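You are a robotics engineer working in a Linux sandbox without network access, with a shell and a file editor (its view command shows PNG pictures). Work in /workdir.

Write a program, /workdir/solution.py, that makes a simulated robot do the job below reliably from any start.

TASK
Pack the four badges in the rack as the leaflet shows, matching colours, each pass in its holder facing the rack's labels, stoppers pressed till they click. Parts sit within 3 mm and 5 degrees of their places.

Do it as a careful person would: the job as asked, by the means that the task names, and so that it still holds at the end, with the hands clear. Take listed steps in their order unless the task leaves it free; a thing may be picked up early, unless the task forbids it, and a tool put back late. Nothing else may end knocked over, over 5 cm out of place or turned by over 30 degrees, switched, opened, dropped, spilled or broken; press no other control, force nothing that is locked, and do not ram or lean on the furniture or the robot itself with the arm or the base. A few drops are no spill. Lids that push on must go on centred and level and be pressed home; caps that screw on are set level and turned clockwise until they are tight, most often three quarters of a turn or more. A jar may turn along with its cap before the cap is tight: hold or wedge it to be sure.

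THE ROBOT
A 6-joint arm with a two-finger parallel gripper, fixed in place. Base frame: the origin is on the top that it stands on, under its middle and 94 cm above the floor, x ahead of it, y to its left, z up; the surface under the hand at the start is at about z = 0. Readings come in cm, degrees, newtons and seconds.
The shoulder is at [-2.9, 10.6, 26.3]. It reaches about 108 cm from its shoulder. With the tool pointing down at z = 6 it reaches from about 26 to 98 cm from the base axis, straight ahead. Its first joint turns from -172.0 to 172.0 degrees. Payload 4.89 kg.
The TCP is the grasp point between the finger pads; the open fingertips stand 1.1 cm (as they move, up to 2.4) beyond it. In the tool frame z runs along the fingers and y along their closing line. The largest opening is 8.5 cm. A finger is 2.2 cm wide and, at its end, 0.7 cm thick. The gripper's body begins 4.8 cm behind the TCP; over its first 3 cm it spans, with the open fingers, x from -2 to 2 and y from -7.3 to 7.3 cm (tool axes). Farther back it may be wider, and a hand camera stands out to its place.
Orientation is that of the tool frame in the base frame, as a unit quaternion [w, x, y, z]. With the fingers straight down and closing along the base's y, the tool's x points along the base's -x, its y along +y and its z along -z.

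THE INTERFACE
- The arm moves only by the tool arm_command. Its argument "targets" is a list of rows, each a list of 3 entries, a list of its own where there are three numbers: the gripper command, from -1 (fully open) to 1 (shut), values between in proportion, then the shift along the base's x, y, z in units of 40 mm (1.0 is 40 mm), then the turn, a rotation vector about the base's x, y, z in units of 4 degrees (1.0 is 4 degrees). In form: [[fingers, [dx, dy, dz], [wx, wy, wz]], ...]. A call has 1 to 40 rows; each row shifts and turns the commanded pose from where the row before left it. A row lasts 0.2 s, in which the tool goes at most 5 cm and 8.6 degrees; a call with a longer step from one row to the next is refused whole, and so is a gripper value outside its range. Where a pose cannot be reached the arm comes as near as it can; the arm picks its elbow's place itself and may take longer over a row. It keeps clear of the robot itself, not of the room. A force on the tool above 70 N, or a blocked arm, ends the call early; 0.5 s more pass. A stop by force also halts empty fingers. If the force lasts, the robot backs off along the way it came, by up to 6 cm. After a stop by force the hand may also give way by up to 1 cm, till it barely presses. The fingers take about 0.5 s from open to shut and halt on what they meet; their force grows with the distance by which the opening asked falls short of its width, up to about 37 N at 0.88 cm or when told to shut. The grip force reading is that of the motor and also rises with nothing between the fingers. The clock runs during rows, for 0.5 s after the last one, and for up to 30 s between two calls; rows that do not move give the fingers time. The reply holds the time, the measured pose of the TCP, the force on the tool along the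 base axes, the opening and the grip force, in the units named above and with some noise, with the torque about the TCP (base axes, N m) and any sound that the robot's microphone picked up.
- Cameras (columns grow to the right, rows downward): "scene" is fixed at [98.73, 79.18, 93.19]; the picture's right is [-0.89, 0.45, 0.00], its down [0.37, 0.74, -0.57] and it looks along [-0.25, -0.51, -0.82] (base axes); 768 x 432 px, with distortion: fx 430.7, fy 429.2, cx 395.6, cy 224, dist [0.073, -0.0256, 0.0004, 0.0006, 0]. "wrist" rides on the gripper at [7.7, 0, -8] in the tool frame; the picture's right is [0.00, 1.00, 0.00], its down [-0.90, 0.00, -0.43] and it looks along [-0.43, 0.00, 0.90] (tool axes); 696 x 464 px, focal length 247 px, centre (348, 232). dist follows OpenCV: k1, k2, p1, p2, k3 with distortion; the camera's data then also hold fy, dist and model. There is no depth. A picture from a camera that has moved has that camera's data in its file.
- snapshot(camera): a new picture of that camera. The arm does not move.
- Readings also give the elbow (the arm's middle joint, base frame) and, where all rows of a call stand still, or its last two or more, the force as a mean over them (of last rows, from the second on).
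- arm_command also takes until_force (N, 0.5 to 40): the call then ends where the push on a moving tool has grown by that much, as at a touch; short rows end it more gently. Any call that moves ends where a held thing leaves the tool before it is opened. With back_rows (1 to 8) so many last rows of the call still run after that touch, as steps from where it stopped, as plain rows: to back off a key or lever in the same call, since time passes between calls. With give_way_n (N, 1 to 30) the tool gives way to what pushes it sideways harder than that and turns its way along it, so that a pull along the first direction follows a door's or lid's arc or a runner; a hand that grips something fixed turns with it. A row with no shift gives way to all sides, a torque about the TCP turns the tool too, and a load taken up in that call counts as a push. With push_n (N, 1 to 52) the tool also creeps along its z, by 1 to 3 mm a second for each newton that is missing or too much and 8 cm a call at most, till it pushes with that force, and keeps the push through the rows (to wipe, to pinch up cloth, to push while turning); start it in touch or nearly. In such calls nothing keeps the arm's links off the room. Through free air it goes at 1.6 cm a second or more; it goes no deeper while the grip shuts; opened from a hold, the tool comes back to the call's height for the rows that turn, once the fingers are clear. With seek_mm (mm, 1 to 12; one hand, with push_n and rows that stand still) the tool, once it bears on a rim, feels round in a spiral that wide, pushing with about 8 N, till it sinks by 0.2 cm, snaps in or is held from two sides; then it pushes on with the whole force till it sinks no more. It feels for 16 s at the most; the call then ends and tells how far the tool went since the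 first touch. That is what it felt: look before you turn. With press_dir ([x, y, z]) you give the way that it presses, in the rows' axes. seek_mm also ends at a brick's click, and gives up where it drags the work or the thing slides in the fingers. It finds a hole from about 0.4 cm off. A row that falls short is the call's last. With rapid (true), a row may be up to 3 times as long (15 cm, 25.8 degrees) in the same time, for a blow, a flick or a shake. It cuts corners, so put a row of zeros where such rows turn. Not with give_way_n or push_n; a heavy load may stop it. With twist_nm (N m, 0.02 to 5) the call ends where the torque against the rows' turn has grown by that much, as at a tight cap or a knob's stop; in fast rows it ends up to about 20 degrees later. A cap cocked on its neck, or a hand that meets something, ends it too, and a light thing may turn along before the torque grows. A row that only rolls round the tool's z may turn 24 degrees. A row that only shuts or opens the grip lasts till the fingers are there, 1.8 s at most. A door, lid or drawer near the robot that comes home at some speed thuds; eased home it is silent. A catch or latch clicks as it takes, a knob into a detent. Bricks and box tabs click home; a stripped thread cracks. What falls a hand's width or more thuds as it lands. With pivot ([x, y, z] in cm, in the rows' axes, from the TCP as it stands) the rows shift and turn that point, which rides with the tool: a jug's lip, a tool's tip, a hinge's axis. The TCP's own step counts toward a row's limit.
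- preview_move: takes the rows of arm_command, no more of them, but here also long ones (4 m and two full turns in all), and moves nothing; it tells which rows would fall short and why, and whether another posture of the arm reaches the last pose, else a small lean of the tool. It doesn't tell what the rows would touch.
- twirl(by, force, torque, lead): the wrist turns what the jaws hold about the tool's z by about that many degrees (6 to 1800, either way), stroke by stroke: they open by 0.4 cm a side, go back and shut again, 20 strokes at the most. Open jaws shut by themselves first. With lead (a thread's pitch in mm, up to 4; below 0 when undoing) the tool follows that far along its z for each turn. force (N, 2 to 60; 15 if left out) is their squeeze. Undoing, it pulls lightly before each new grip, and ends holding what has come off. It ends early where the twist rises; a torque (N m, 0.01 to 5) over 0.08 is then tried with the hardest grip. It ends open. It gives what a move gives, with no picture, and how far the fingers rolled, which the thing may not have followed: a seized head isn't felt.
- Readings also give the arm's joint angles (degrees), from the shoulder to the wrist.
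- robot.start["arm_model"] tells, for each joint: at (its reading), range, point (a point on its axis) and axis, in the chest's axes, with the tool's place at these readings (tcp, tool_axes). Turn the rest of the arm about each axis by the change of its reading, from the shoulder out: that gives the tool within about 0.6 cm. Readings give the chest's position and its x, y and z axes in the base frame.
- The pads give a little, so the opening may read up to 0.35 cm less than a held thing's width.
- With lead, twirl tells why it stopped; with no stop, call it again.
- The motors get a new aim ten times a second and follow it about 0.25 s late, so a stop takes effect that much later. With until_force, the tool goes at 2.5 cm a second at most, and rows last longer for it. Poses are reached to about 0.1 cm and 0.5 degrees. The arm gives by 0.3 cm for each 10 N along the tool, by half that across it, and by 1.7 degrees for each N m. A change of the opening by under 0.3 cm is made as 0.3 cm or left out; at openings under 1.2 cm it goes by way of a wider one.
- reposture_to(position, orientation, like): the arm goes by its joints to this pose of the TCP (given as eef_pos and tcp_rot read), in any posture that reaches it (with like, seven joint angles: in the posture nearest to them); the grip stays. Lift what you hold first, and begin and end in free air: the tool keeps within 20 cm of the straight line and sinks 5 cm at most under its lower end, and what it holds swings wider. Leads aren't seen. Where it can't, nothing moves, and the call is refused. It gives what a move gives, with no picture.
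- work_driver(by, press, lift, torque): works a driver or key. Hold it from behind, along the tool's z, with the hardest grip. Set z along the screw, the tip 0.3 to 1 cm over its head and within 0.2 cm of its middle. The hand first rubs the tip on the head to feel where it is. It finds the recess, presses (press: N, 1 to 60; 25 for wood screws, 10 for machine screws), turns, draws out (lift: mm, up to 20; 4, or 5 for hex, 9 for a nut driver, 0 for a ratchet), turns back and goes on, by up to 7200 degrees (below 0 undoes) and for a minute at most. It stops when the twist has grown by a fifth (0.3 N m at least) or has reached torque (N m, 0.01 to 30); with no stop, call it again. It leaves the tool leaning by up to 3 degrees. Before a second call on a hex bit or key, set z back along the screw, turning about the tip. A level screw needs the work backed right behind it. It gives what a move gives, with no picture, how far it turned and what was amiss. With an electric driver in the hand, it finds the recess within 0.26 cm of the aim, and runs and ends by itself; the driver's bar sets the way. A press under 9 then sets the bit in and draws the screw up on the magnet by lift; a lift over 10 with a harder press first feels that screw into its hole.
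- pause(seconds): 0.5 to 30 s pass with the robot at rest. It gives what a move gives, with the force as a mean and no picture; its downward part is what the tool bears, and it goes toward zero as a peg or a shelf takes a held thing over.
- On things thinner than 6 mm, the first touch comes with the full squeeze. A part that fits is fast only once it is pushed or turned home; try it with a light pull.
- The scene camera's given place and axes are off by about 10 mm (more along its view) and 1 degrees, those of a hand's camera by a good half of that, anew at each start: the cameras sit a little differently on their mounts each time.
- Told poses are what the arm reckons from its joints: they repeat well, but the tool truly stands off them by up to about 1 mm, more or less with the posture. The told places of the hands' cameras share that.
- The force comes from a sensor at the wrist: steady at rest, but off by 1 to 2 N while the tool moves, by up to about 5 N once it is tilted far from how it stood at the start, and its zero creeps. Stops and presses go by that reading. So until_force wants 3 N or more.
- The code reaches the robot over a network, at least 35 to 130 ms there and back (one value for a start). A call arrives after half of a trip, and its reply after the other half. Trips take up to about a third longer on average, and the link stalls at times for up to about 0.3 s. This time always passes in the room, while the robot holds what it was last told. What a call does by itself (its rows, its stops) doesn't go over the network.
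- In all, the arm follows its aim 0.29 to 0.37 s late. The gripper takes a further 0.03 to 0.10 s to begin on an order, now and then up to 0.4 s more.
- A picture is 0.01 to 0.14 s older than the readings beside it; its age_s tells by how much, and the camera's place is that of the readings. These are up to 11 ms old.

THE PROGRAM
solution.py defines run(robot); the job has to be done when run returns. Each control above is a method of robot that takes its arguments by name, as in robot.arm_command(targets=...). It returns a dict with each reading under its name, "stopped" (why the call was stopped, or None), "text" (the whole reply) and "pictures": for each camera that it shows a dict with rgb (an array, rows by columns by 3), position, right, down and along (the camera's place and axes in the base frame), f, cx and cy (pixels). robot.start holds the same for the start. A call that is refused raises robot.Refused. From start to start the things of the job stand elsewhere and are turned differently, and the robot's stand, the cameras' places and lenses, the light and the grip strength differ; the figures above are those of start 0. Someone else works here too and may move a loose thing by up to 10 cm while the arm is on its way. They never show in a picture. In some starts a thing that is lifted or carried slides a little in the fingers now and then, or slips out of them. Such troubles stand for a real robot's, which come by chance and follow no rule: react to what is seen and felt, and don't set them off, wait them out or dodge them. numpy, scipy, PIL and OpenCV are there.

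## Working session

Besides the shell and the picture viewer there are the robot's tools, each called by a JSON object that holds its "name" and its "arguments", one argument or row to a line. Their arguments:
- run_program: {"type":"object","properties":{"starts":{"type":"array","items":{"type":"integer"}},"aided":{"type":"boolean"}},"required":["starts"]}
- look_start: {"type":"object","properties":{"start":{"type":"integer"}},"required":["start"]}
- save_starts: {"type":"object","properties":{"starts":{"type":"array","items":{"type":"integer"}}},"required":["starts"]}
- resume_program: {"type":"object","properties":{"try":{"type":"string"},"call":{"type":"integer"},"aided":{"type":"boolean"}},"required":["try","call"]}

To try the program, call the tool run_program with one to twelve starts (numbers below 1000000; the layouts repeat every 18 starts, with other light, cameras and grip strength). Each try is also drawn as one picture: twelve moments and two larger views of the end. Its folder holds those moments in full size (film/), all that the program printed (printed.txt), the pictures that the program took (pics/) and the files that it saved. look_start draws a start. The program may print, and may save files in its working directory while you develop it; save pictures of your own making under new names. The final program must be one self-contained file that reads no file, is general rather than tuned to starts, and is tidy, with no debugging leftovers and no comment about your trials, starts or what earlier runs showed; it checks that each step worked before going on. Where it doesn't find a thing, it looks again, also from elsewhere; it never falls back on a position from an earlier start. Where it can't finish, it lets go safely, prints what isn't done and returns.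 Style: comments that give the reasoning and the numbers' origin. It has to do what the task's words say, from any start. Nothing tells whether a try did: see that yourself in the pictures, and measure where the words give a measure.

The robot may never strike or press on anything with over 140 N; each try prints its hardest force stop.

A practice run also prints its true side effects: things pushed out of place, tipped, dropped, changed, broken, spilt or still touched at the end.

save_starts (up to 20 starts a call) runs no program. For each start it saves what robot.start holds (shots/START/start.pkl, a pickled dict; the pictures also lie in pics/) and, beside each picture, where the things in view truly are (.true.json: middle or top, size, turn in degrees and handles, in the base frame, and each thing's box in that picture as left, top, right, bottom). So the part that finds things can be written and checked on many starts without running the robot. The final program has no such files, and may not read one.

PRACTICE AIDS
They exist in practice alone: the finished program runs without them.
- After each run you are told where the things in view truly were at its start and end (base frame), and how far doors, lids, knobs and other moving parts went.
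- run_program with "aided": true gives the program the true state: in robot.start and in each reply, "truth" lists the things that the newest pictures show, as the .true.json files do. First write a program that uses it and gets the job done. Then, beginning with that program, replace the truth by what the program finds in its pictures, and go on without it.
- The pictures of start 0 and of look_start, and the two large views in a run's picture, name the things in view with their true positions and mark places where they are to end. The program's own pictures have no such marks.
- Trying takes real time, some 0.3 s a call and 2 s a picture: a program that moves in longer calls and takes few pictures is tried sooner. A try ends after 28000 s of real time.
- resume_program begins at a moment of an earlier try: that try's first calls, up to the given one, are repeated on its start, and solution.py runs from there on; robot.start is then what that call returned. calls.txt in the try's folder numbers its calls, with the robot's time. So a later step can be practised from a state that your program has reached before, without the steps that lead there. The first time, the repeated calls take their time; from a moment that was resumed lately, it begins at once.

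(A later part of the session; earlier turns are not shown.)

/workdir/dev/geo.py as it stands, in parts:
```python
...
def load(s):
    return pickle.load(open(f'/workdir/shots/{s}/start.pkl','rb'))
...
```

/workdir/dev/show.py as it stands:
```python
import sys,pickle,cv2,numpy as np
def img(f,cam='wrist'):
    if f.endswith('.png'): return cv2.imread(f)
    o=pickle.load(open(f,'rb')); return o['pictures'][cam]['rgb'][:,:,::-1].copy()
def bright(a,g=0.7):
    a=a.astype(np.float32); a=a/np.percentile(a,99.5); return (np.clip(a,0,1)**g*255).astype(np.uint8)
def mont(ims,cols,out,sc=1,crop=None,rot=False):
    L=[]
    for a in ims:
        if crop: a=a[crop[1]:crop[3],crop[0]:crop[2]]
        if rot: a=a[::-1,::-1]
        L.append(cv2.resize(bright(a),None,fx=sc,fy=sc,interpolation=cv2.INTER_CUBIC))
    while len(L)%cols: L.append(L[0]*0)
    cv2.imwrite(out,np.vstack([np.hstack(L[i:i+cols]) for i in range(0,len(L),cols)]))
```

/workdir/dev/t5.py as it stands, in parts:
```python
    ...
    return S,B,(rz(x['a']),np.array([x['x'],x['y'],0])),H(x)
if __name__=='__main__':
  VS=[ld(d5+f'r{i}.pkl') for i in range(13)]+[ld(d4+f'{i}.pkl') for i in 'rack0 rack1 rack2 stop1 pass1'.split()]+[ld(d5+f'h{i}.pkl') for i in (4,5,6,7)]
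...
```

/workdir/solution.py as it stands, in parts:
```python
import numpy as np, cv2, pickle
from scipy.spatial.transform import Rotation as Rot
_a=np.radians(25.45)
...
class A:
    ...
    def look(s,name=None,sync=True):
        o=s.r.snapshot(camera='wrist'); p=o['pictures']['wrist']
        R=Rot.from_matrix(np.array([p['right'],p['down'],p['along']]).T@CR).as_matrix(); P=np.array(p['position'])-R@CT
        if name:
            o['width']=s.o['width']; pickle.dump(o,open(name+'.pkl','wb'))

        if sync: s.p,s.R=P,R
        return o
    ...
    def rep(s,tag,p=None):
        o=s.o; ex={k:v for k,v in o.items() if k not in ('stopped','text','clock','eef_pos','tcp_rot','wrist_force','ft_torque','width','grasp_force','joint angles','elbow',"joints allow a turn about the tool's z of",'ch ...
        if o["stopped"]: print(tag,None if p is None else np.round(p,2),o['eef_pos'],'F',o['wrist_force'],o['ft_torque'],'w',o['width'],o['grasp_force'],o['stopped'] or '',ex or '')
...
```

```bash
mkdir -p /workdir/src; cd /workdir; cat > src/a_base.py <<'E'
"""Packs four badges: sleeves, lanyard bundles, passes and stoppers, in the leaflet's order.

Lengths are in cm and angles in degrees; a pose is a 4 x 4 matrix in the base frame, and the
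table top is z = 0.  Each thing's own frame has x along its width, y towards its front and its
origin in the middle of its foot.
"""
import itertools

import cv2
import numpy as np
from scipy.spatial.transform import Rotation

UP = np.array([0.0, 0.0, 1.0])


class Trouble(Exception):
    """A step did not work; the text says what was seen or felt."""


# ---------------------------------------------------------------------------------- poses

def shift(x=0.0, y=0.0, z=0.0):
    pose = np.eye(4)
    pose[:3, 3] = x, y, z
    return pose


def turn(x=0.0, y=0.0, z=0.0):
    """The pose that turns by this rotation vector."""
    pose = np.eye(4)
    pose[:3, :3] = cv2.Rodrigues(np.radians([x, y, z]).astype(float))[0]
    return pose


def flat(x, y, yaw):
    """A thing that stands on the table."""
    return shift(x, y) @ turn(z=yaw)


def inv(pose):
    back = np.eye(4)
    back[:3, :3] = pose[:3, :3].T
    back[:3, 3] = -pose[:3, 3] @ pose[:3, :3]
    return back


def apply(pose, points):
    return np.asarray(points, float) @ pose[:3, :3].T + pose[:3, 3]


def yaw_of(pose):
    return np.degrees(np.arctan2(pose[1, 0], pose[0, 0]))


def step_between(a, b):
    """The shift and the rotation vector, in base axes, that take pose a to pose b."""
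    return b[:3, 3] - a[:3, 3], Rotation.from_matrix(b[:3, :3] @ a[:3, :3].T).as_rotvec(degrees=True)


def gap(a, b):
    """How far two poses are apart: (cm, degrees)."""
    return tuple(np.linalg.norm(part) for part in step_between(a, b))


def between(a, b, t):
    move, spin = step_between(a, b)
    pose = turn(*spin * t) @ a
    pose[:3, 3] = a[:3, 3] + move * t
    return pose


def raised(pose, z):
    return shift(z=z) @ pose


def pose_of(position, columns):
    pose = shift(*position)
    u, _, v = np.linalg.svd(np.array(columns, float).T)
    pose[:3, :3] = u @ v
    return pose


# Fingers straight down, closing along y; the camera is then on the -x side and looks towards +x.
DOWN = np.diag([-1.0, 1.0, -1.0, 1.0])
E
cat > src/b_shapes.py <<'E'

# --------------------------------------------------------------------------------- shapes

def outline(x, y, half_x, half_y, z):
    """The four edges of a level rectangle."""
    corners = [(x + a * half_x, y + b * half_y, z) for a, b in ((-1, -1), (1, -1), (1, 1), (-1, 1))]
    return list(zip(corners, corners[1:] + corners[:1]))


def block(x, y, half_x, half_y, z0, z1):
    return (x - half_x, y - half_y, z0), (x + half_x, y + half_y, z1)


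def walls(x, y, outer, inner, top):
    """The four walls of a pocket, as blocks."""
    (a, b), (c, d) = outer, inner
    return ([block(x, y + s * (b + d) / 2, a, (b - d) / 2, 0, top) for s in (-1, 1)]
            + [block(x + s * (a + c) / 2, y, (a - c) / 2, b, 0, top) for s in (-1, 1)])


class Shape:
    """The edges that a thing shows, as points with tangents, and the blocks that hide them."""

    def __init__(self, edges, blocks=(), spacing=0.5):
        points, tangents = [], []
        for start, end in np.array(edges, float):
            length = np.linalg.norm(end - start)
            count = max(1, int(length / spacing))
            points += [start + (end - start) * (k + 1) / (count + 1) for k in range(count)]
            tangents += [(end - start) / length] * count
        self.points, self.tangents = np.array(points), np.array(tangents)
        self.blocks = np.array(blocks, float).reshape(-1, 2, 3)


# All sizes below were measured by fitting these outlines to calibrated close-ups of the kit.
POCKET_X = (15.6, 5.2, -5.2, -15.6)     # the rack's pockets, left to right as seen from its labels


def rack_shape():
    edges, blocks = outline(0, 0, 21.2, 3.2, 1.2), [block(0, 0, 21.2, 3.2, -1, 1.2)]
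    for x in POCKET_X:
        edges += outline(x, 0, 4.9, 1.745, 4.0) + outline(x, 0, 4.25, 1.1, 3.75)
        blocks += walls(x, 0, (4.9, 1.745), (4.25, 1.1), 3.75)
    return Shape(edges, blocks)


def stand_shape(base, slots, outer, inner, top):
    edges, blocks = outline(0, 0, *base, 1.0), [block(0, 0, *base, -1, 1.0)]
    for x, y in slots:
        edges += outline(x, y, *outer, top)
        if inner[1] > 1:                # a narrow slot's rim is hidden by the part in it
            edges += outline(x, y, *inner, top)
        blocks += walls(x, y, outer, inner, top)
    return Shape(edges, blocks)


def four(x, y):
    return [(a * x, b * y) for a in (-1, 1) for b in (-1, 1)]


RACK = rack_shape()
SLEEVE_STAND = stand_shape((10.3, 6.3), four(5.3, 3.8), (4.8, 1.65), (4.3, 1.15), 2.8)
BUNDLE_STAND = stand_shape((9.3, 5.8), four(4.8, 4.2), (4.1, 0.8), (3.6, 0.3), 2.8)
PASS_STAND = stand_shape((7.3, 4.35), four(3.8, 3.0), (3.3, 0.6), (2.8, 0.1), 3.2)
STOPPER = Shape(outline(0, 0, 4.2, 1.05, 1.7) + outline(0, 0, 4.2, 1.05, 0.6),
                [block(0, 0, 4.2, 1.05, 0.6, 1.7)], 0.3)
E
cat > src/c_vision.py <<'E'

# --------------------------------------------------------------------------------- seeing

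def finger_tip(opening):
    """How far the fingertips stand beyond the TCP: they swing on 5.7 cm links."""
    return np.sqrt(5.715 ** 2 - (opening / 2 - 0.49) ** 2) - 3.3 + 0.1 * opening / 8.5


def hand_blocks(opening):
    """The gripper in the tool frame: pad, finger and links of each side, and the palm."""
    tip, y = finger_tip(opening), opening / 2
    side = [((-1.1, y, tip - 3.75), (1.1, y + 0.7, tip)),
            ((-1.35, y + 0.4, tip - 6.0), (1.35, y + 1.5, tip - 1.3)),
            ((-1.35, y + 0.4, tip - 6.0), (1.35, y + 3.0, tip - 4.0)),
            ((-2.0, y - 0.3, tip - 8.0), (2.0, y + 3.3, tip - 4.9))]
    mirrored = [((a[0], -b[1], a[2]), (b[0], -a[1], b[2])) for a, b in side]
    return np.array(side + mirrored + [((-3.8, -3.8, -9.0), (2.0, 3.8, -6.2))])


def corners_of(low, high):
    return np.array(list(itertools.product(*zip(low, high))))


class Mount:
    """Where the wrist camera sits on the tool: as the robot tells it, and as measured."""

    def __init__(self, start):
        picture, model = start["pictures"]["wrist"], start["arm_model"]
        tool = pose_of(np.add(model["tcp"], start["chest position"]), model["tool_axes"])
        self.told = inv(tool) @ camera_pose(picture)
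        # One reading's turn is rough; the camera's axes on the tool are known to be these.
        self.told[:3, :3] = (turn(y=-25.45) @ turn(z=90))[:3, :3]
        self.true = self.told.copy()
        self.margin = 45                # px kept clear round the gripper until it is calibrated


def camera_pose(picture):
    return pose_of(picture["position"], [picture["right"], picture["down"], picture["along"]])


class View:
    """A wrist picture, with the tool's pose and the opening at which it was taken."""

    def __init__(self, picture, opening, mount):
        self.rgb, self.opening, self.mount = picture["rgb"], opening, mount
        self.tool = camera_pose(picture) @ inv(mount.told)
        self.f = picture["f"]
        self.centre = np.array([picture["cx"], picture["cy"]]) - 0.5    # pixel middles are whole
        # The square root evens out the grain between light and dark.
        self.image = cv2.GaussianBlur(np.sqrt(self.rgb.astype(np.float32) + 4), (0, 0), 0.6)
        rows = cv2.blur(self.image, (1, 5))
        self.grain = float(np.median(np.linalg.norm(np.diff(rows[::3], axis=1), axis=2)))
        self._free = None

    @property
    def camera(self):
        return self.tool @ self.mount.true

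    def pixels(self, in_camera):
        return in_camera[..., :2] / np.maximum(in_camera[..., 2:], 0.5) * self.f + self.centre

    def project(self, points):
        return self.pixels(apply(inv(self.camera), points))

    @property
    def free(self):
        """1 where the picture shows the room and not the gripper."""
        if self._free is None or self._free[0] != self.mount.margin:
            mask = np.zeros(self.rgb.shape[:2], np.uint8)
            for low, high in hand_blocks(self.opening):
                uv = self.pixels(apply(inv(self.mount.true), corners_of(low, high)))
                cv2.fillConvexPoly(mask, cv2.convexHull(np.round(uv).astype(np.int32)), 1)
            mask = cv2.distanceTransform(1 - mask, cv2.DIST_L2, 3) > self.mount.margin
            mask[:4] = mask[-4:] = mask[:, :4] = mask[:, -4:] = False
            self._free = self.mount.margin, mask.astype(np.uint8)
        return self._free[1]

    def shows(self, points, hiders=()):
        """Which points lie in the picture, hidden neither by the gripper nor by (pose, blocks)."""
        in_camera = apply(inv(self.camera), points)
        u, v = np.round(self.pixels(in_camera)).astype(int).T
        rows, columns = self.free.shape
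        seen = (in_camera[:, 2] > 2) & (self.free[v.clip(0, rows - 1), u.clip(0, columns - 1)] > 0)
        for pose, blocks in hiders:
            if len(blocks) and seen.any():
                back = inv(pose)
                seen[seen] = ~blocked(apply(back, points[seen]), apply(back, self.camera[:3, 3]), blocks)
        return seen

    def colours(self, points):
        return sample(self.image, self.project(points)[None])[0] ** 2

    def woodness(self):
        """0 to 1.  Wood's log(red / green) lies about 0.2 above that of the table and the floor."""
        warm = cv2.GaussianBlur(2 * np.log(self.image[..., 0] / self.image[..., 1]), (0, 0), 1)
        return np.clip((warm - np.median(warm[self.free > 0]) - 0.06) / 0.07, 0, 1)


def sample(image, uv, how=cv2.INTER_LINEAR):
    uv = uv.astype(np.float32)
    return cv2.remap(image, uv[..., 0], uv[..., 1], how, borderMode=cv2.BORDER_REPLICATE)


def blocked(points, eye, blocks):
    """Whether the sight lines from the points to the eye pass through any of the blocks."""
    rays = eye - points
    rays[np.abs(rays) < 1e-9] = 1e-9
    blocks = np.asarray(blocks, float)
    a = (blocks[:, 0] + 0.03 - points[:, None]) / rays[:, None]
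    b = (blocks[:, 1] - 0.03 - points[:, None]) / rays[:, None]
    enter, leave = np.minimum(a, b).max(2), np.maximum(a, b).min(2)
    return ((leave > enter) & (leave > 0) & (enter < 1)).any(1)


def nearest_edges(view, uv, tangent, reach):
    """For each pixel the normal, the way along it to the likeliest edge, and a weight, 0 to 1."""
    normal = np.c_[-tangent[:, 1], tangent[:, 0]]
    steps = np.arange(-reach - 1, reach + 1.01, 0.5)
    across = uv[:, None] + normal[:, None] * steps[:, None]
    profile = sum(sample(view.image, across + k * tangent[:, None], cv2.INTER_CUBIC) for k in range(-2, 3)) / 5
    slope, steps = np.linalg.norm(profile[:, 2:] - profile[:, :-2], axis=2), steps[1:-1]
    middle = slope[:, 1:-1]
    merit = middle * np.exp(-0.5 * (steps[1:-1] / (0.6 * reach)) ** 2)
    merit *= (middle >= slope[:, 2:]) & (middle > slope[:, :-2])
    row, best = np.arange(len(uv)), merit.argmax(1) + 1
    a, b, c = (slope[row, best + k] for k in (-1, 0, 1))
    offset = steps[best] + 0.25 * (a - c) / np.minimum(a - 2 * b + c, -1e-6)
    weight = np.clip((b - 2 * view.grain) / (0.15 + 2 * view.grain), 0, 1) * (merit.max(1) > 0)
    return normal, np.where(weight > 0, offset, 0), weight


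def match_edges(view, shape, pose, reach, hiders=()):
    """The shape's visible points, each with the picture's edge next to it (or None)."""
    points = apply(pose, shape.points)
    uv = view.project(points)
    along = view.project(points + 0.1 * shape.tangents @ pose[:3, :3].T) - uv
    length = np.linalg.norm(along, axis=1)
    seen = view.shows(points, [(pose, shape.blocks), *hiders]) & (length > 0.1)
    if not seen.any():
        return None
    normal, offset, weight = nearest_edges(view, uv[seen], along[seen] / length[seen, None], reach)
    return view, shape.points[seen], normal, uv[seen] + normal * offset[:, None], weight


def misfit(match, pose):
    """Pixel distances from the edges, and how they change with the thing's and the camera's pose."""
    view, points, normal, edge, _ = match
    to_camera = inv(view.camera) @ pose
    c = apply(to_camera, points)
    pull = np.c_[normal, -(normal * c[:, :2]).sum(1) / c[:, 2]] * (view.f / c[:, 2:])
    own, degree = pull @ to_camera[:3, :3], np.pi / 180
    slopes = np.c_[own, np.cross(points, own) * degree, -pull, np.cross(pull, c) * degree]
    return ((view.pixels(c) - edge) * normal).sum(1), slopes


def settle(matches, pose, doubt, spread, moved):
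    """Robust Gauss-Newton steps on the pose and, with twelve doubts, on the camera's mount too.

    doubt holds how unsure the first guess is (cm and degrees, in the thing's axes; 0 is fixed),
    spread the pixel distance at which an edge counts half, moved the corrections so far.
    """
    free = np.flatnonzero(doubt)
    stiffness = 1 / np.asarray(doubt, float)[free] ** 2
    for _ in range(3):
        errors, slopes = (np.concatenate(part) for part in zip(*(misfit(m, pose) for m in matches)))
        weight = np.concatenate([m[4] for m in matches]) / (1 + (errors / spread) ** 2)
        slopes, change = slopes[:, free], np.zeros(12)
        change[free] = -np.linalg.solve(slopes.T @ (slopes * weight[:, None]) + np.diag(stiffness),
                                        slopes.T @ (weight * errors) + stiffness * moved[free])
        moved += change
        pose = pose @ shift(*change[:3]) @ turn(*change[3:6])
        if len(doubt) > 6:
            mount = matches[0][0].mount
            mount.true = mount.true @ shift(*change[6:9]) @ turn(*change[9:])
    return pose


ON_TABLE = (1.0, 1.0, 0, 0, 0, 5.0)     # doubts of a thing that can only slide and turn


class Fit:
    """A shape's pose refined on the edges in some views.

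    support is the share of its visible points that lie on an edge, seen the count of them.
    """

    def __init__(self, views, shape, pose, doubt=ON_TABLE, reaches=(5, 3, 2, 2), hiders=()):
        self.pose, self.support, self.seen, self.matches = pose, 0.0, 0, []
        moved = np.zeros(12)
        for reach in reaches:
            matches = [m for m in (match_edges(v, shape, self.pose, reach, hiders) for v in views) if m]
            if not matches:
                return
            self.pose = settle(matches, self.pose, doubt, 0.2 * reach, moved)
        hits = np.concatenate([m[4] * (np.abs(misfit(m, self.pose)[0]) < 0.8) for m in matches])
        self.support, self.seen, self.matches = hits.mean(), len(hits), matches


def edge_field(views, origin, cell, size, z, wooden, hiders):
    """The edges in the level plane z as a map: strength times exp(2i * direction)."""
    y, x = np.mgrid[:size[0], :size[1]]
    grid = np.dstack([origin[0] + cell * x, origin[1] + cell * y, np.full(size, z)])
    field, total = np.zeros(size, np.complex64), np.full(size, 1e-9, np.float32)
    for view in views:
        uv = view.project(grid)
        coarse = grid[::4, ::4]
        seen = view.shows(coarse.reshape(-1, 3), hiders).reshape(coarse.shape[:2])
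        if not seen.any():
            continue
        seen = np.repeat(np.repeat(seen, 4, 0), 4, 1)[:size[0], :size[1]] & (sample(view.free, uv) > 0)
        distance = np.linalg.norm(grid - view.camera[:3, 3], axis=2)
        blur = 0.4 * cell * view.f / distance[seen].min(initial=100)
        image = sample(cv2.GaussianBlur(view.image, (0, 0), blur), uv)
        slope = cv2.Sobel(image, -1, 1, 0, scale=1 / 8) + 1j * cv2.Sobel(image, -1, 0, 1, scale=1 / 8)
        edges = (slope ** 2).sum(2)
        edges /= np.abs(edges) + (0.4 if wooden else 0.12) ** 2
        if wooden:
            edges *= sample(cv2.dilate(view.woodness(), np.ones((5, 5))), uv)
        weight = seen * (50 / distance) ** 3
        field += edges * weight
        total += weight
    return field / total


def search(views, shape, centre, radius, yaws, count, cell=0.4, wooden=False, hiders=()):
    """The likeliest poses of a shape on the table, by correlating its level edges with the views'."""
    level = np.abs(shape.tangents[:, 2]) < 1e-6
    points, tangents = shape.points[level], shape.tangents[level]
    extent = np.linalg.norm(points[:, :2], axis=1).max()
    size = (cv2.getOptimalDFTSize(int(2 * (radius + extent) / cell) + 2),) * 2
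    origin = np.asarray(centre[:2]) - cell * (size[0] // 2)
    heights = np.unique(points[:, 2].round(2))
    spectra = [fft.fft2(edge_field(views, origin, cell, size, z, wooden, hiders)) for z in heights]
    best, best_yaw = np.full(size, -1.0), np.zeros(size)
    for yaw in yaws:
        column, row = np.round(apply(turn(z=yaw), points)[:, :2] / cell).astype(int).T
        normal = -((tangents[:, 0] + 1j * tangents[:, 1]) * np.exp(1j * np.radians(yaw))) ** 2
        product = 0
        for z, spectrum in zip(heights, spectra):
            stencil, here = np.zeros(size, np.complex64), np.abs(points[:, 2] - z) < 0.01
            np.add.at(stencil, (row[here], column[here]), normal[here])
            product = product + spectrum * fft.fft2(stencil).conj()
        score = fft.ifft2(product).real / len(points)
        best_yaw[score > best] = yaw
        best = np.maximum(best, score)
    y, x = np.mgrid[:size[0], :size[1]] * cell + origin[::-1, None, None]
    best[np.hypot(x - centre[0], y - centre[1]) > radius] = -1
    found = []
    for _ in range(count):
        at = np.unravel_index(best.argmax(), size)
        found.append((best[at], flat(x[at], y[at], best_yaw[at])))
        best[np.hypot(x - x[at], y - y[at]) < 2.0] = -1
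    return found
E
sed -i 's/^from scipy.spatial.transform import Rotation/from scipy import fft\nfrom scipy.spatial.transform import Rotation/' src/a_base.py
cat > build.py <<'E'
import glob,re,sys
def build(debug=True,extra=''):
    t=''.join(open(f).read() for f in sorted(glob.glob('/workdir/src/*.py')))
    if not debug:
        t=re.sub(r'(?ms)^[ \t]*#DBG\{\n.*?^[ \t]*#DBG\}\n','',t)
        t=''.join(l for l in t.splitlines(True) if '#DBG' not in l)
    return t+extra
if __name__=='__main__':
    extra=open(sys.argv[2]).read() if len(sys.argv)>2 else ''
    open('/workdir/solution.py','w').write(build(sys.argv[1]!='final',extra))
E
cat > dev/lib.py <<'E'
import sys,pickle,json,glob,time
sys.path.insert(0,'/workdir'); sys.path.insert(0,'/workdir/dev')
import build
exec(compile(build.build(),'sol','exec'))
from show import bright,mont,img
np.set_printoptions(precision=2,suppress=True,linewidth=200)
def start(s): return pickle.load(open(f'/workdir/shots/{s}/start.pkl','rb'))
def truth(s): return json.load(open(f'/workdir/shots/{s}/pics/000_scene.true.json'))['things']
def ldv(f,m,w=None):
    o=pickle.load(open(f,'rb')); return View(o['pictures']['wrist'],o.get('width',8.5) if w is None else w,m)
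def draw(v,items,sc=2,crop=None,hiders=(),mask=False):
    im=cv2.resize(bright(v.rgb[:,:,::-1]),None,fx=sc,fy=sc,interpolation=cv2.INTER_CUBIC)
    for shape,pose in items:
        P=apply(pose,shape.points); P=P[v.shows(P,[(pose,shape.blocks),*hiders])]
        for q in (v.project(P)+0.5)*sc-0.5: cv2.circle(im,(int(round(q[0]*16)),int(round(q[1]*16))),14,(255,0,255),-1,cv2.LINE_AA,4)
    if mask:
        c,_=cv2.findContours(cv2.resize(v.free,None,fx=sc,fy=sc,interpolation=0),cv2.RETR_LIST,cv2.CHAIN_APPROX_SIMPLE); cv2.drawContours(im,c,-1,(0,255,0),1)
    if crop: im=im[int(crop[1]*sc):int(crop[3]*sc),int(crop[0]*sc):int(crop[2]*sc)]
    return im
def sheet(ims,cols,out='/workdir/v/a.png'):
    ims=list(ims)
    while len(ims)%cols: ims.append(ims[0]*0)
    cv2.imwrite(out,np.vstack([np.hstack(ims[i:i+cols]) for i in range(0,len(ims),cols)]))
def xyy(T): return np.array([T[0,3],T[1,3],yaw_of(T)])
def mount4():
    m=Mount(start(4)); _a=np.radians(25.45)
    m.true=m.told@turn(-0.259,0.655,0.139); m.true[:3,3]+=[-0.517,-0.179,-0.78]; m.margin=4; return m
E
cat > dev/m2.py <<'E'
from lib import *
m=mount4(); print(m.told)
V=[ldv(f'/workdir/runs/006_start4/g{g}.pkl',m,(1-g)*4.25) for g in (-0.5,0,0.6,1)]+[ldv('/workdir/data/s4/w2.pkl',m),ldv('/workdir/runs/007_start4/s2.pkl',m)]
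sheet([draw(v,[],1,(0,200,696,464),mask=True) for v in V],2)
print([v.grain for v in V])
E
cd dev; python m2.py
```

```text
[[ 0.   -0.9  -0.43  7.77]
 [ 1.    0.    0.    0.06]
 [ 0.   -0.43  0.9  -7.92]
 [ 0.    0.    0.    1.  ]]
[0.10082059353590012, 0.10104750096797943, 0.10071435570716858, 0.10151699185371399, 0.12284622341394424, 0.08108477294445038]
```

View /workdir/v/a.png

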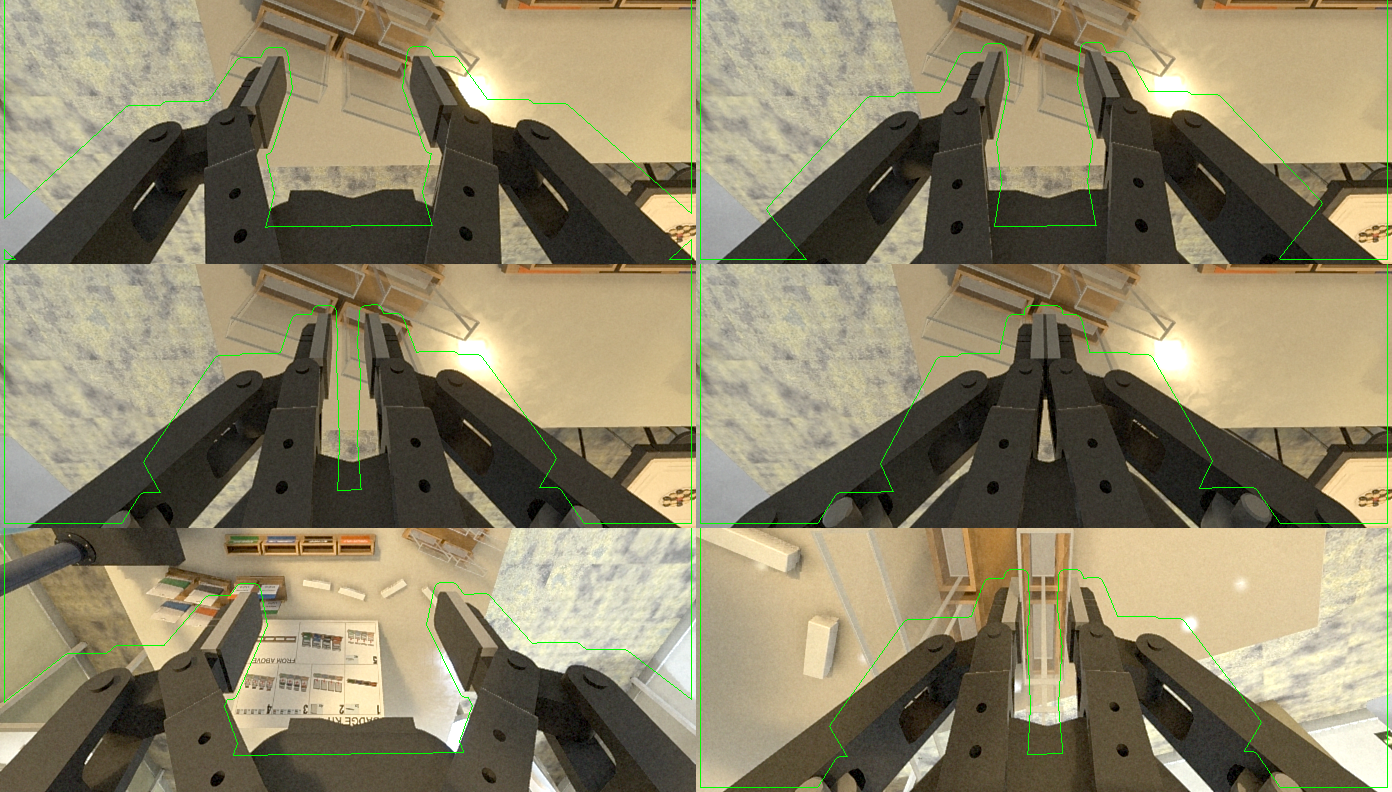

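```bash
cd /workdir; python - <<'E'
p='src/c_vision.py'; t=open(p).read()
t=t.replace("""((-2.0, y - 0.3, tip - 8.0), (2.0, y + 3.3, tip - 4.9))]""","""((-2.0, y - 0.3, tip - 8.0), (2.0, y + 3.3, tip - 4.9)),
            ((-2.0, 0.0, -9.0), (2.0, 5.8 + 0.3 * y, -4.8))]""").replace("(2.0, 3.8, -6.2)","(2.0, 3.8, -4.8)")
open(p,'w').write(t)
E
cat > dev/m3.py <<'E'
from lib import *
out=[]
for s in range(18):
    m=Mount(start(s)); V=[ldv(f'/workdir/data/s{s}/w{k}.pkl',m) for k in range(5)]
    t0=time.time(); res=[]
    for k,v in enumerate(V):
        w=v.woodness()*v.free
        c=search([v],RACK,(55,0),75,range(0,180,3),1,cell=0.6,wooden=True)[0]
        f=Fit([v],RACK,c[1],(1,1,1,0,0,5),(4,3,2,2))
        res.append((round(c[0],2),round(f.support,2),f.seen,xyy(f.pose).round(1).tolist()))
    print(s,round(time.time()-t0,1),round(V[2].grain,3),*[r for r in res if r[0]>0.1])
E
cd dev; python m3.py
```

```text
0 2.9 0.085 (np.float64(0.2), np.float32(0.23), 553, [12.0, 2.3, 89.7]) (np.float64(0.18), np.float32(0.27), 551, [15.5, -0.4, 89.9]) (np.float64(0.42), np.float32(0.51), 546, [78.6, 6.4, 90.3]) (np.float64(0.34), np.float32(0.62), 249, [80.3, 30.6, 90.0]) (np.float64(0.26), np.float32(0.24), 535, [-0.7, 33.6, -0.0])
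1 3.9 0.094 (np.float64(0.19), np.float32(0.17), 552, [13.4, 1.8, 91.7]) (np.float64(0.21), np.float32(0.3), 551, [13.8, -0.0, 89.9]) (np.float64(0.47), np.float32(0.47), 512, [85.4, 9.9, 89.2]) (np.float64(0.29), np.float32(0.65), 204, [83.8, 19.0, 91.8]) (np.float64(0.18), np.float32(0.32), 413, [77.7, 49.3, 96.6])
2 3.2 0.065 (np.float64(0.22), np.float32(0.31), 552, [13.6, -28.6, 45.0]) (np.float64(0.18), np.float32(0.49), 552, [22.4, -18.2, 44.9]) (np.float64(0.24), np.float32(0.29), 396, [89.6, 18.6, 108.6]) (np.float64(0.44), np.float32(0.61), 462, [65.9, 46.1, 134.8]) (np.float64(0.45), np.float32(0.52), 333, [74.0, 38.4, 135.8])
3 3.5 0.082 (np.float64(0.2), np.float32(0.21), 553, [17.4, 1.2, 90.1]) (np.float64(0.27), np.float32(0.27), 553, [57.1, -47.5, 105.8]) (np.float64(0.57), np.float32(0.99), 448, [75.1, -19.7, 89.6]) (np.float64(0.38), np.float32(0.43), 523, [73.3, 2.1, 93.7]) (np.float64(0.2), np.float32(0.33), 514, [56.0, -49.9, 118.3])
4 3.8 0.123 (np.float64(0.2), np.float32(0.32), 408, [23.8, -37.7, -0.7]) (np.float64(0.62), np.float32(0.88), 512, [45.1, -18.9, -0.2]) (np.float64(0.64), np.float32(0.72), 552, [44.3, -18.9, 0.2]) (np.float64(0.16), np.float32(0.27), 355, [94.9, -14.8, 158.7]) (np.float64(0.43), np.float32(0.65), 352, [44.6, -19.6, 0.2])
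5 2.5 0.098 (np.float64(0.16), np.float32(0.16), 552, [12.8, -9.0, 90.0]) (np.float64(0.31), np.float32(0.29), 455, [69.5, -43.3, 66.0]) (np.float64(0.34), np.float32(0.68), 242, [87.7, -25.1, 45.0]) (np.float64(0.19), np.float32(0.31), 534, [28.1, 32.4, 134.9]) (np.float64(0.27), np.float32(0.34), 452, [23.5, 42.6, 135.1])
6 1.7 0.12 (np.float64(0.19), np.float32(0.26), 552, [11.7, 3.4, 90.1]) (np.float64(0.17), np.float32(0.29), 552, [14.4, -3.9, 90.4]) (np.float64(0.46), np.float32(0.38), 545, [73.4, 3.6, 84.3]) (np.float64(0.61), np.float32(0.63), 424, [74.7, 25.0, 90.3]) (np.float64(0.2), np.float32(0.6), 164, [75.7, 25.2, 92.4])
7 1.6 0.058 (np.float64(0.17), np.float32(0.32), 491, [21.5, -13.4, 45.2]) (np.float64(0.22), np.float32(0.3), 549, [14.9, 6.5, 90.2]) (np.float64(0.27), np.float32(0.37), 473, [103.4, 5.9, 122.3]) (np.float64(0.49), np.float32(0.57), 371, [74.7, 46.9, 135.4]) (np.float64(0.45), np.float32(0.57), 347, [74.7, 46.5, 134.7])
8 1.6 0.114 (np.float64(0.17), np.float32(0.17), 552, [12.2, 2.9, 90.8]) (np.float64(0.14), np.float32(0.28), 551, [14.5, -3.4, 89.9]) (np.float64(0.48), np.float32(0.31), 503, [84.7, 9.2, 90.6]) (np.float64(0.27), np.float32(0.52), 190, [84.3, 19.5, 92.0]) (np.float64(0.24), np.float32(0.37), 514, [-2.0, 24.6, -0.4])
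9 1.6 0.09 (np.float64(0.38), np.float32(0.47), 485, [65.4, -43.2, 60.7]) (np.float64(0.53), np.float32(0.67), 370, [81.1, -24.4, 45.4]) (np.float64(0.28), np.float32(0.67), 284, [80.8, -24.3, 44.6]) (np.float64(0.21), np.float32(0.44), 312, [47.9, -42.8, 64.1])
10 1.6 0.086 (np.float64(0.17), np.float32(0.13), 552, [13.0, 2.2, 91.6]) (np.float64(0.13), np.float32(0.31), 552, [15.3, -5.3, 89.2]) (np.float64(0.5), np.float32(0.61), 503, [80.3, 8.9, 89.6]) (np.float64(0.35), np.float32(0.65), 261, [80.0, 19.3, 89.4]) (np.float64(0.21), np.float32(0.33), 409, [63.4, 50.0, 50.7])
11 1.6 0.072 (np.float64(0.13), np.float32(0.24), 309, [28.4, -14.3, 135.4]) (np.float64(0.53), np.float32(0.54), 424, [74.1, -45.4, 45.2]) (np.float64(0.28), np.float32(0.42), 409, [59.6, -60.9, 44.4]) (np.float64(0.16), np.float32(0.34), 329, [82.0, -13.7, 13.2]) (np.float64(0.16), np.float32(0.36), 552, [1.6, 23.8, 135.2])
12 1.6 0.076 (np.float64(0.21), np.float32(0.16), 552, [13.8, 5.5, 91.1]) (np.float64(0.18), np.float32(0.3), 551, [14.9, 0.1, 90.0]) (np.float64(0.33), np.float32(0.49), 541, [39.3, -4.7, 83.1]) (np.float64(0.7), np.float32(0.85), 553, [39.5, 45.9, 89.7]) (np.float64(0.45), np.float32(0.63), 336, [39.6, 44.9, 91.8])
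13 1.6 0.066 (np.float64(0.2), np.float32(0.2), 471, [-14.7, 27.0, 176.5]) (np.float64(0.32), np.float32(0.37), 546, [74.2, 3.7, 72.5]) (np.float64(0.28), np.float32(0.4), 364, [80.3, 52.9, 85.2]) (np.float64(0.35), np.float32(0.34), 552, [5.6, 33.1, -0.1])
14 1.5 0.074 (np.float64(0.21), np.float32(0.31), 552, [13.3, -21.8, 45.1]) (np.float64(0.28), np.float32(0.28), 551, [15.4, 6.2, 90.0]) (np.float64(0.31), np.float32(0.26), 549, [88.6, 11.7, 137.4]) (np.float64(0.59), np.float32(0.93), 431, [66.9, 39.5, 135.1]) (np.float64(0.46), np.float32(0.59), 338, [66.8, 39.7, 135.3])
15 1.5 0.065 (np.float64(0.15), np.float32(0.16), 553, [16.9, 2.6, 89.8]) (np.float64(0.18), np.float32(0.28), 310, [57.6, -16.2, 67.4]) (np.float64(0.53), np.float32(0.65), 501, [75.0, 9.4, 89.8]) (np.float64(0.61), np.float32(0.6), 416, [74.7, 19.8, 90.5]) (np.float64(0.26), np.float32(0.26), 516, [-2.4, 23.9, 178.1])
16 1.6 0.084 (np.float64(0.19), np.float32(0.24), 553, [11.3, 2.0, 89.9]) (np.float64(0.18), np.float32(0.34), 551, [14.6, -1.8, 90.2]) (np.float64(0.49), np.float32(0.51), 376, [85.2, 19.6, 90.3]) (np.float64(0.27), np.float32(0.47), 400, [85.8, -0.6, 91.6]) (np.float64(0.21), np.float32(0.43), 532, [-1.4, 22.8, -0.0])
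17 1.6 0.12 (np.float64(0.16), np.float32(0.21), 553, [13.0, 0.8, 93.7]) (np.float64(0.13), np.float32(0.28), 551, [14.6, -0.5, 90.3]) (np.float64(0.36), np.float32(0.42), 553, [79.2, 4.4, 89.0]) (np.float64(0.37), np.float32(0.51), 285, [78.9, 24.8, 92.8]) (np.float64(0.24), np.float32(0.33), 525, [-2.3, 27.8, -0.1])
```

```bash
cd /workdir; ls; ls src dev runs; cat src/a_base.py src/b_shapes.py
```

```text
build.py
data
dev
pics
runs
shots
solution.py
src
start0
v
dev:
arm0.py
eng.py
geo.py
kin.py
lib.py
m1.py
m2.py
m3.py
mv.py
rack.pkl
show.py
t1.py
t2.py
t3.py
t4.py
t5.py
t6.py

runs:
002_start4
003_start4
004_start4
005_start4
006_start4
007_start4
008_start4
009_start4
010_start4
011_start4
012_start0
012_start1
012_start2
012_start3
012_start4
012_start5
012_start6
012_start7
012_start8
013_start10
013_start11
013_start12
013_start13
013_start14
013_start15
013_start16
013_start17
013_start9

src:
a_base.py
b_shapes.py
c_vision.py
"""Packs four badges: sleeves, lanyard bundles, passes and stoppers, in the leaflet's order.

Lengths are in cm and angles in degrees; a pose is a 4 x 4 matrix in the base frame, and the
table top is z = 0.  Each thing's own frame has x along its width, y towards its front and its
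origin in the middle of its foot.
"""
import itertools

import cv2
import numpy as np
from scipy import fft
from scipy.spatial.transform import Rotation

UP = np.array([0.0, 0.0, 1.0])


class Trouble(Exception):
    """A step did not work; the text says what was seen or felt."""


# ---------------------------------------------------------------------------------- poses

def shift(x=0.0, y=0.0, z=0.0):
    pose = np.eye(4)
    pose[:3, 3] = x, y, z
    return pose


def turn(x=0.0, y=0.0, z=0.0):
    """The pose that turns by this rotation vector."""
    pose = np.eye(4)
    pose[:3, :3] = cv2.Rodrigues(np.radians([x, y, z]).astype(float))[0]
    return pose


def flat(x, y, yaw):
    """A thing that stands on the table."""
    return shift(x, y) @ turn(z=yaw)


def inv(pose):
    back = np.eye(4)
    back[:3, :3] = pose[:3, :3].T
    back[:3, 3] = -pose[:3, 3] @ pose[:3, :3]
    return back


def apply(pose, points):
    return np.asarray(points, float) @ pose[:3, :3].T + pose[:3, 3]


def yaw_of(pose):
    return np.degrees(np.arctan2(pose[1, 0], pose[0, 0]))


def step_between(a, b):
    """The shift and the rotation vector, in base axes, that take pose a to pose b."""
    return b[:3, 3] - a[:3, 3], Rotation.from_matrix(b[:3, :3] @ a[:3, :3].T).as_rotvec(degrees=True)


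def gap(a, b):
    """How far two poses are apart: (cm, degrees)."""
    return tuple(np.linalg.norm(part) for part in step_between(a, b))


def between(a, b, t):
    move, spin = step_between(a, b)
    pose = turn(*spin * t) @ a
    pose[:3, 3] = a[:3, 3] + move * t
    return pose


def raised(pose, z):
    return shift(z=z) @ pose


def pose_of(position, columns):
    pose = shift(*position)
    u, _, v = np.linalg.svd(np.array(columns, float).T)
    pose[:3, :3] = u @ v
    return pose


# Fingers straight down, closing along y; the camera is then on the -x side and looks towards +x.
DOWN = np.diag([-1.0, 1.0, -1.0, 1.0])

# --------------------------------------------------------------------------------- shapes

def outline(x, y, half_x, half_y, z):
    """The four edges of a level rectangle."""
    corners = [(x + a * half_x, y + b * half_y, z) for a, b in ((-1, -1), (1, -1), (1, 1), (-1, 1))]
    return list(zip(corners, corners[1:] + corners[:1]))


def block(x, y, half_x, half_y, z0, z1):
    return (x - half_x, y - half_y, z0), (x + half_x, y + half_y, z1)


def walls(x, y, outer, inner, top):
    """The four walls of a pocket, as blocks."""
    (a, b), (c, d) = outer, inner
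    return ([block(x, y + s * (b + d) / 2, a, (b - d) / 2, 0, top) for s in (-1, 1)]
            + [block(x + s * (a + c) / 2, y, (a - c) / 2, b, 0, top) for s in (-1, 1)])


class Shape:
    """The edges that a thing shows, as points with tangents, and the blocks that hide them."""

    def __init__(self, edges, blocks=(), spacing=0.5):
        points, tangents = [], []
        for start, end in np.array(edges, float):
            length = np.linalg.norm(end - start)
            count = max(1, int(length / spacing))
            points += [start + (end - start) * (k + 1) / (count + 1) for k in range(count)]
            tangents += [(end - start) / length] * count
        self.points, self.tangents = np.array(points), np.array(tangents)
        self.blocks = np.array(blocks, float).reshape(-1, 2, 3)


# All sizes below were measured by fitting these outlines to calibrated close-ups of the kit.
POCKET_X = (15.6, 5.2, -5.2, -15.6)     # the rack's pockets, left to right as seen from its labels


def rack_shape():
    edges, blocks = outline(0, 0, 21.2, 3.2, 1.2), [block(0, 0, 21.2, 3.2, -1, 1.2)]
    for x in POCKET_X:
        edges += outline(x, 0, 4.9, 1.745, 4.0) + outline(x, 0, 4.25, 1.1, 3.75)
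        blocks += walls(x, 0, (4.9, 1.745), (4.25, 1.1), 3.75)
    return Shape(edges, blocks)


def stand_shape(base, slots, outer, inner, top):
    edges, blocks = outline(0, 0, *base, 1.0), [block(0, 0, *base, -1, 1.0)]
    for x, y in slots:
        edges += outline(x, y, *outer, top)
        if inner[1] > 1:                # a narrow slot's rim is hidden by the part in it
            edges += outline(x, y, *inner, top)
        blocks += walls(x, y, outer, inner, top)
    return Shape(edges, blocks)


def four(x, y):
    return [(a * x, b * y) for a in (-1, 1) for b in (-1, 1)]


RACK = rack_shape()
SLEEVE_STAND = stand_shape((10.3, 6.3), four(5.3, 3.8), (4.8, 1.65), (4.3, 1.15), 2.8)
BUNDLE_STAND = stand_shape((9.3, 5.8), four(4.8, 4.2), (4.1, 0.8), (3.6, 0.3), 2.8)
PASS_STAND = stand_shape((7.3, 4.35), four(3.8, 3.0), (3.3, 0.6), (2.8, 0.1), 3.2)
STOPPER = Shape(outline(0, 0, 4.2, 1.05, 1.7) + outline(0, 0, 4.2, 1.05, 0.6),
                [block(0, 0, 4.2, 1.05, 0.6, 1.7)], 0.3)
```

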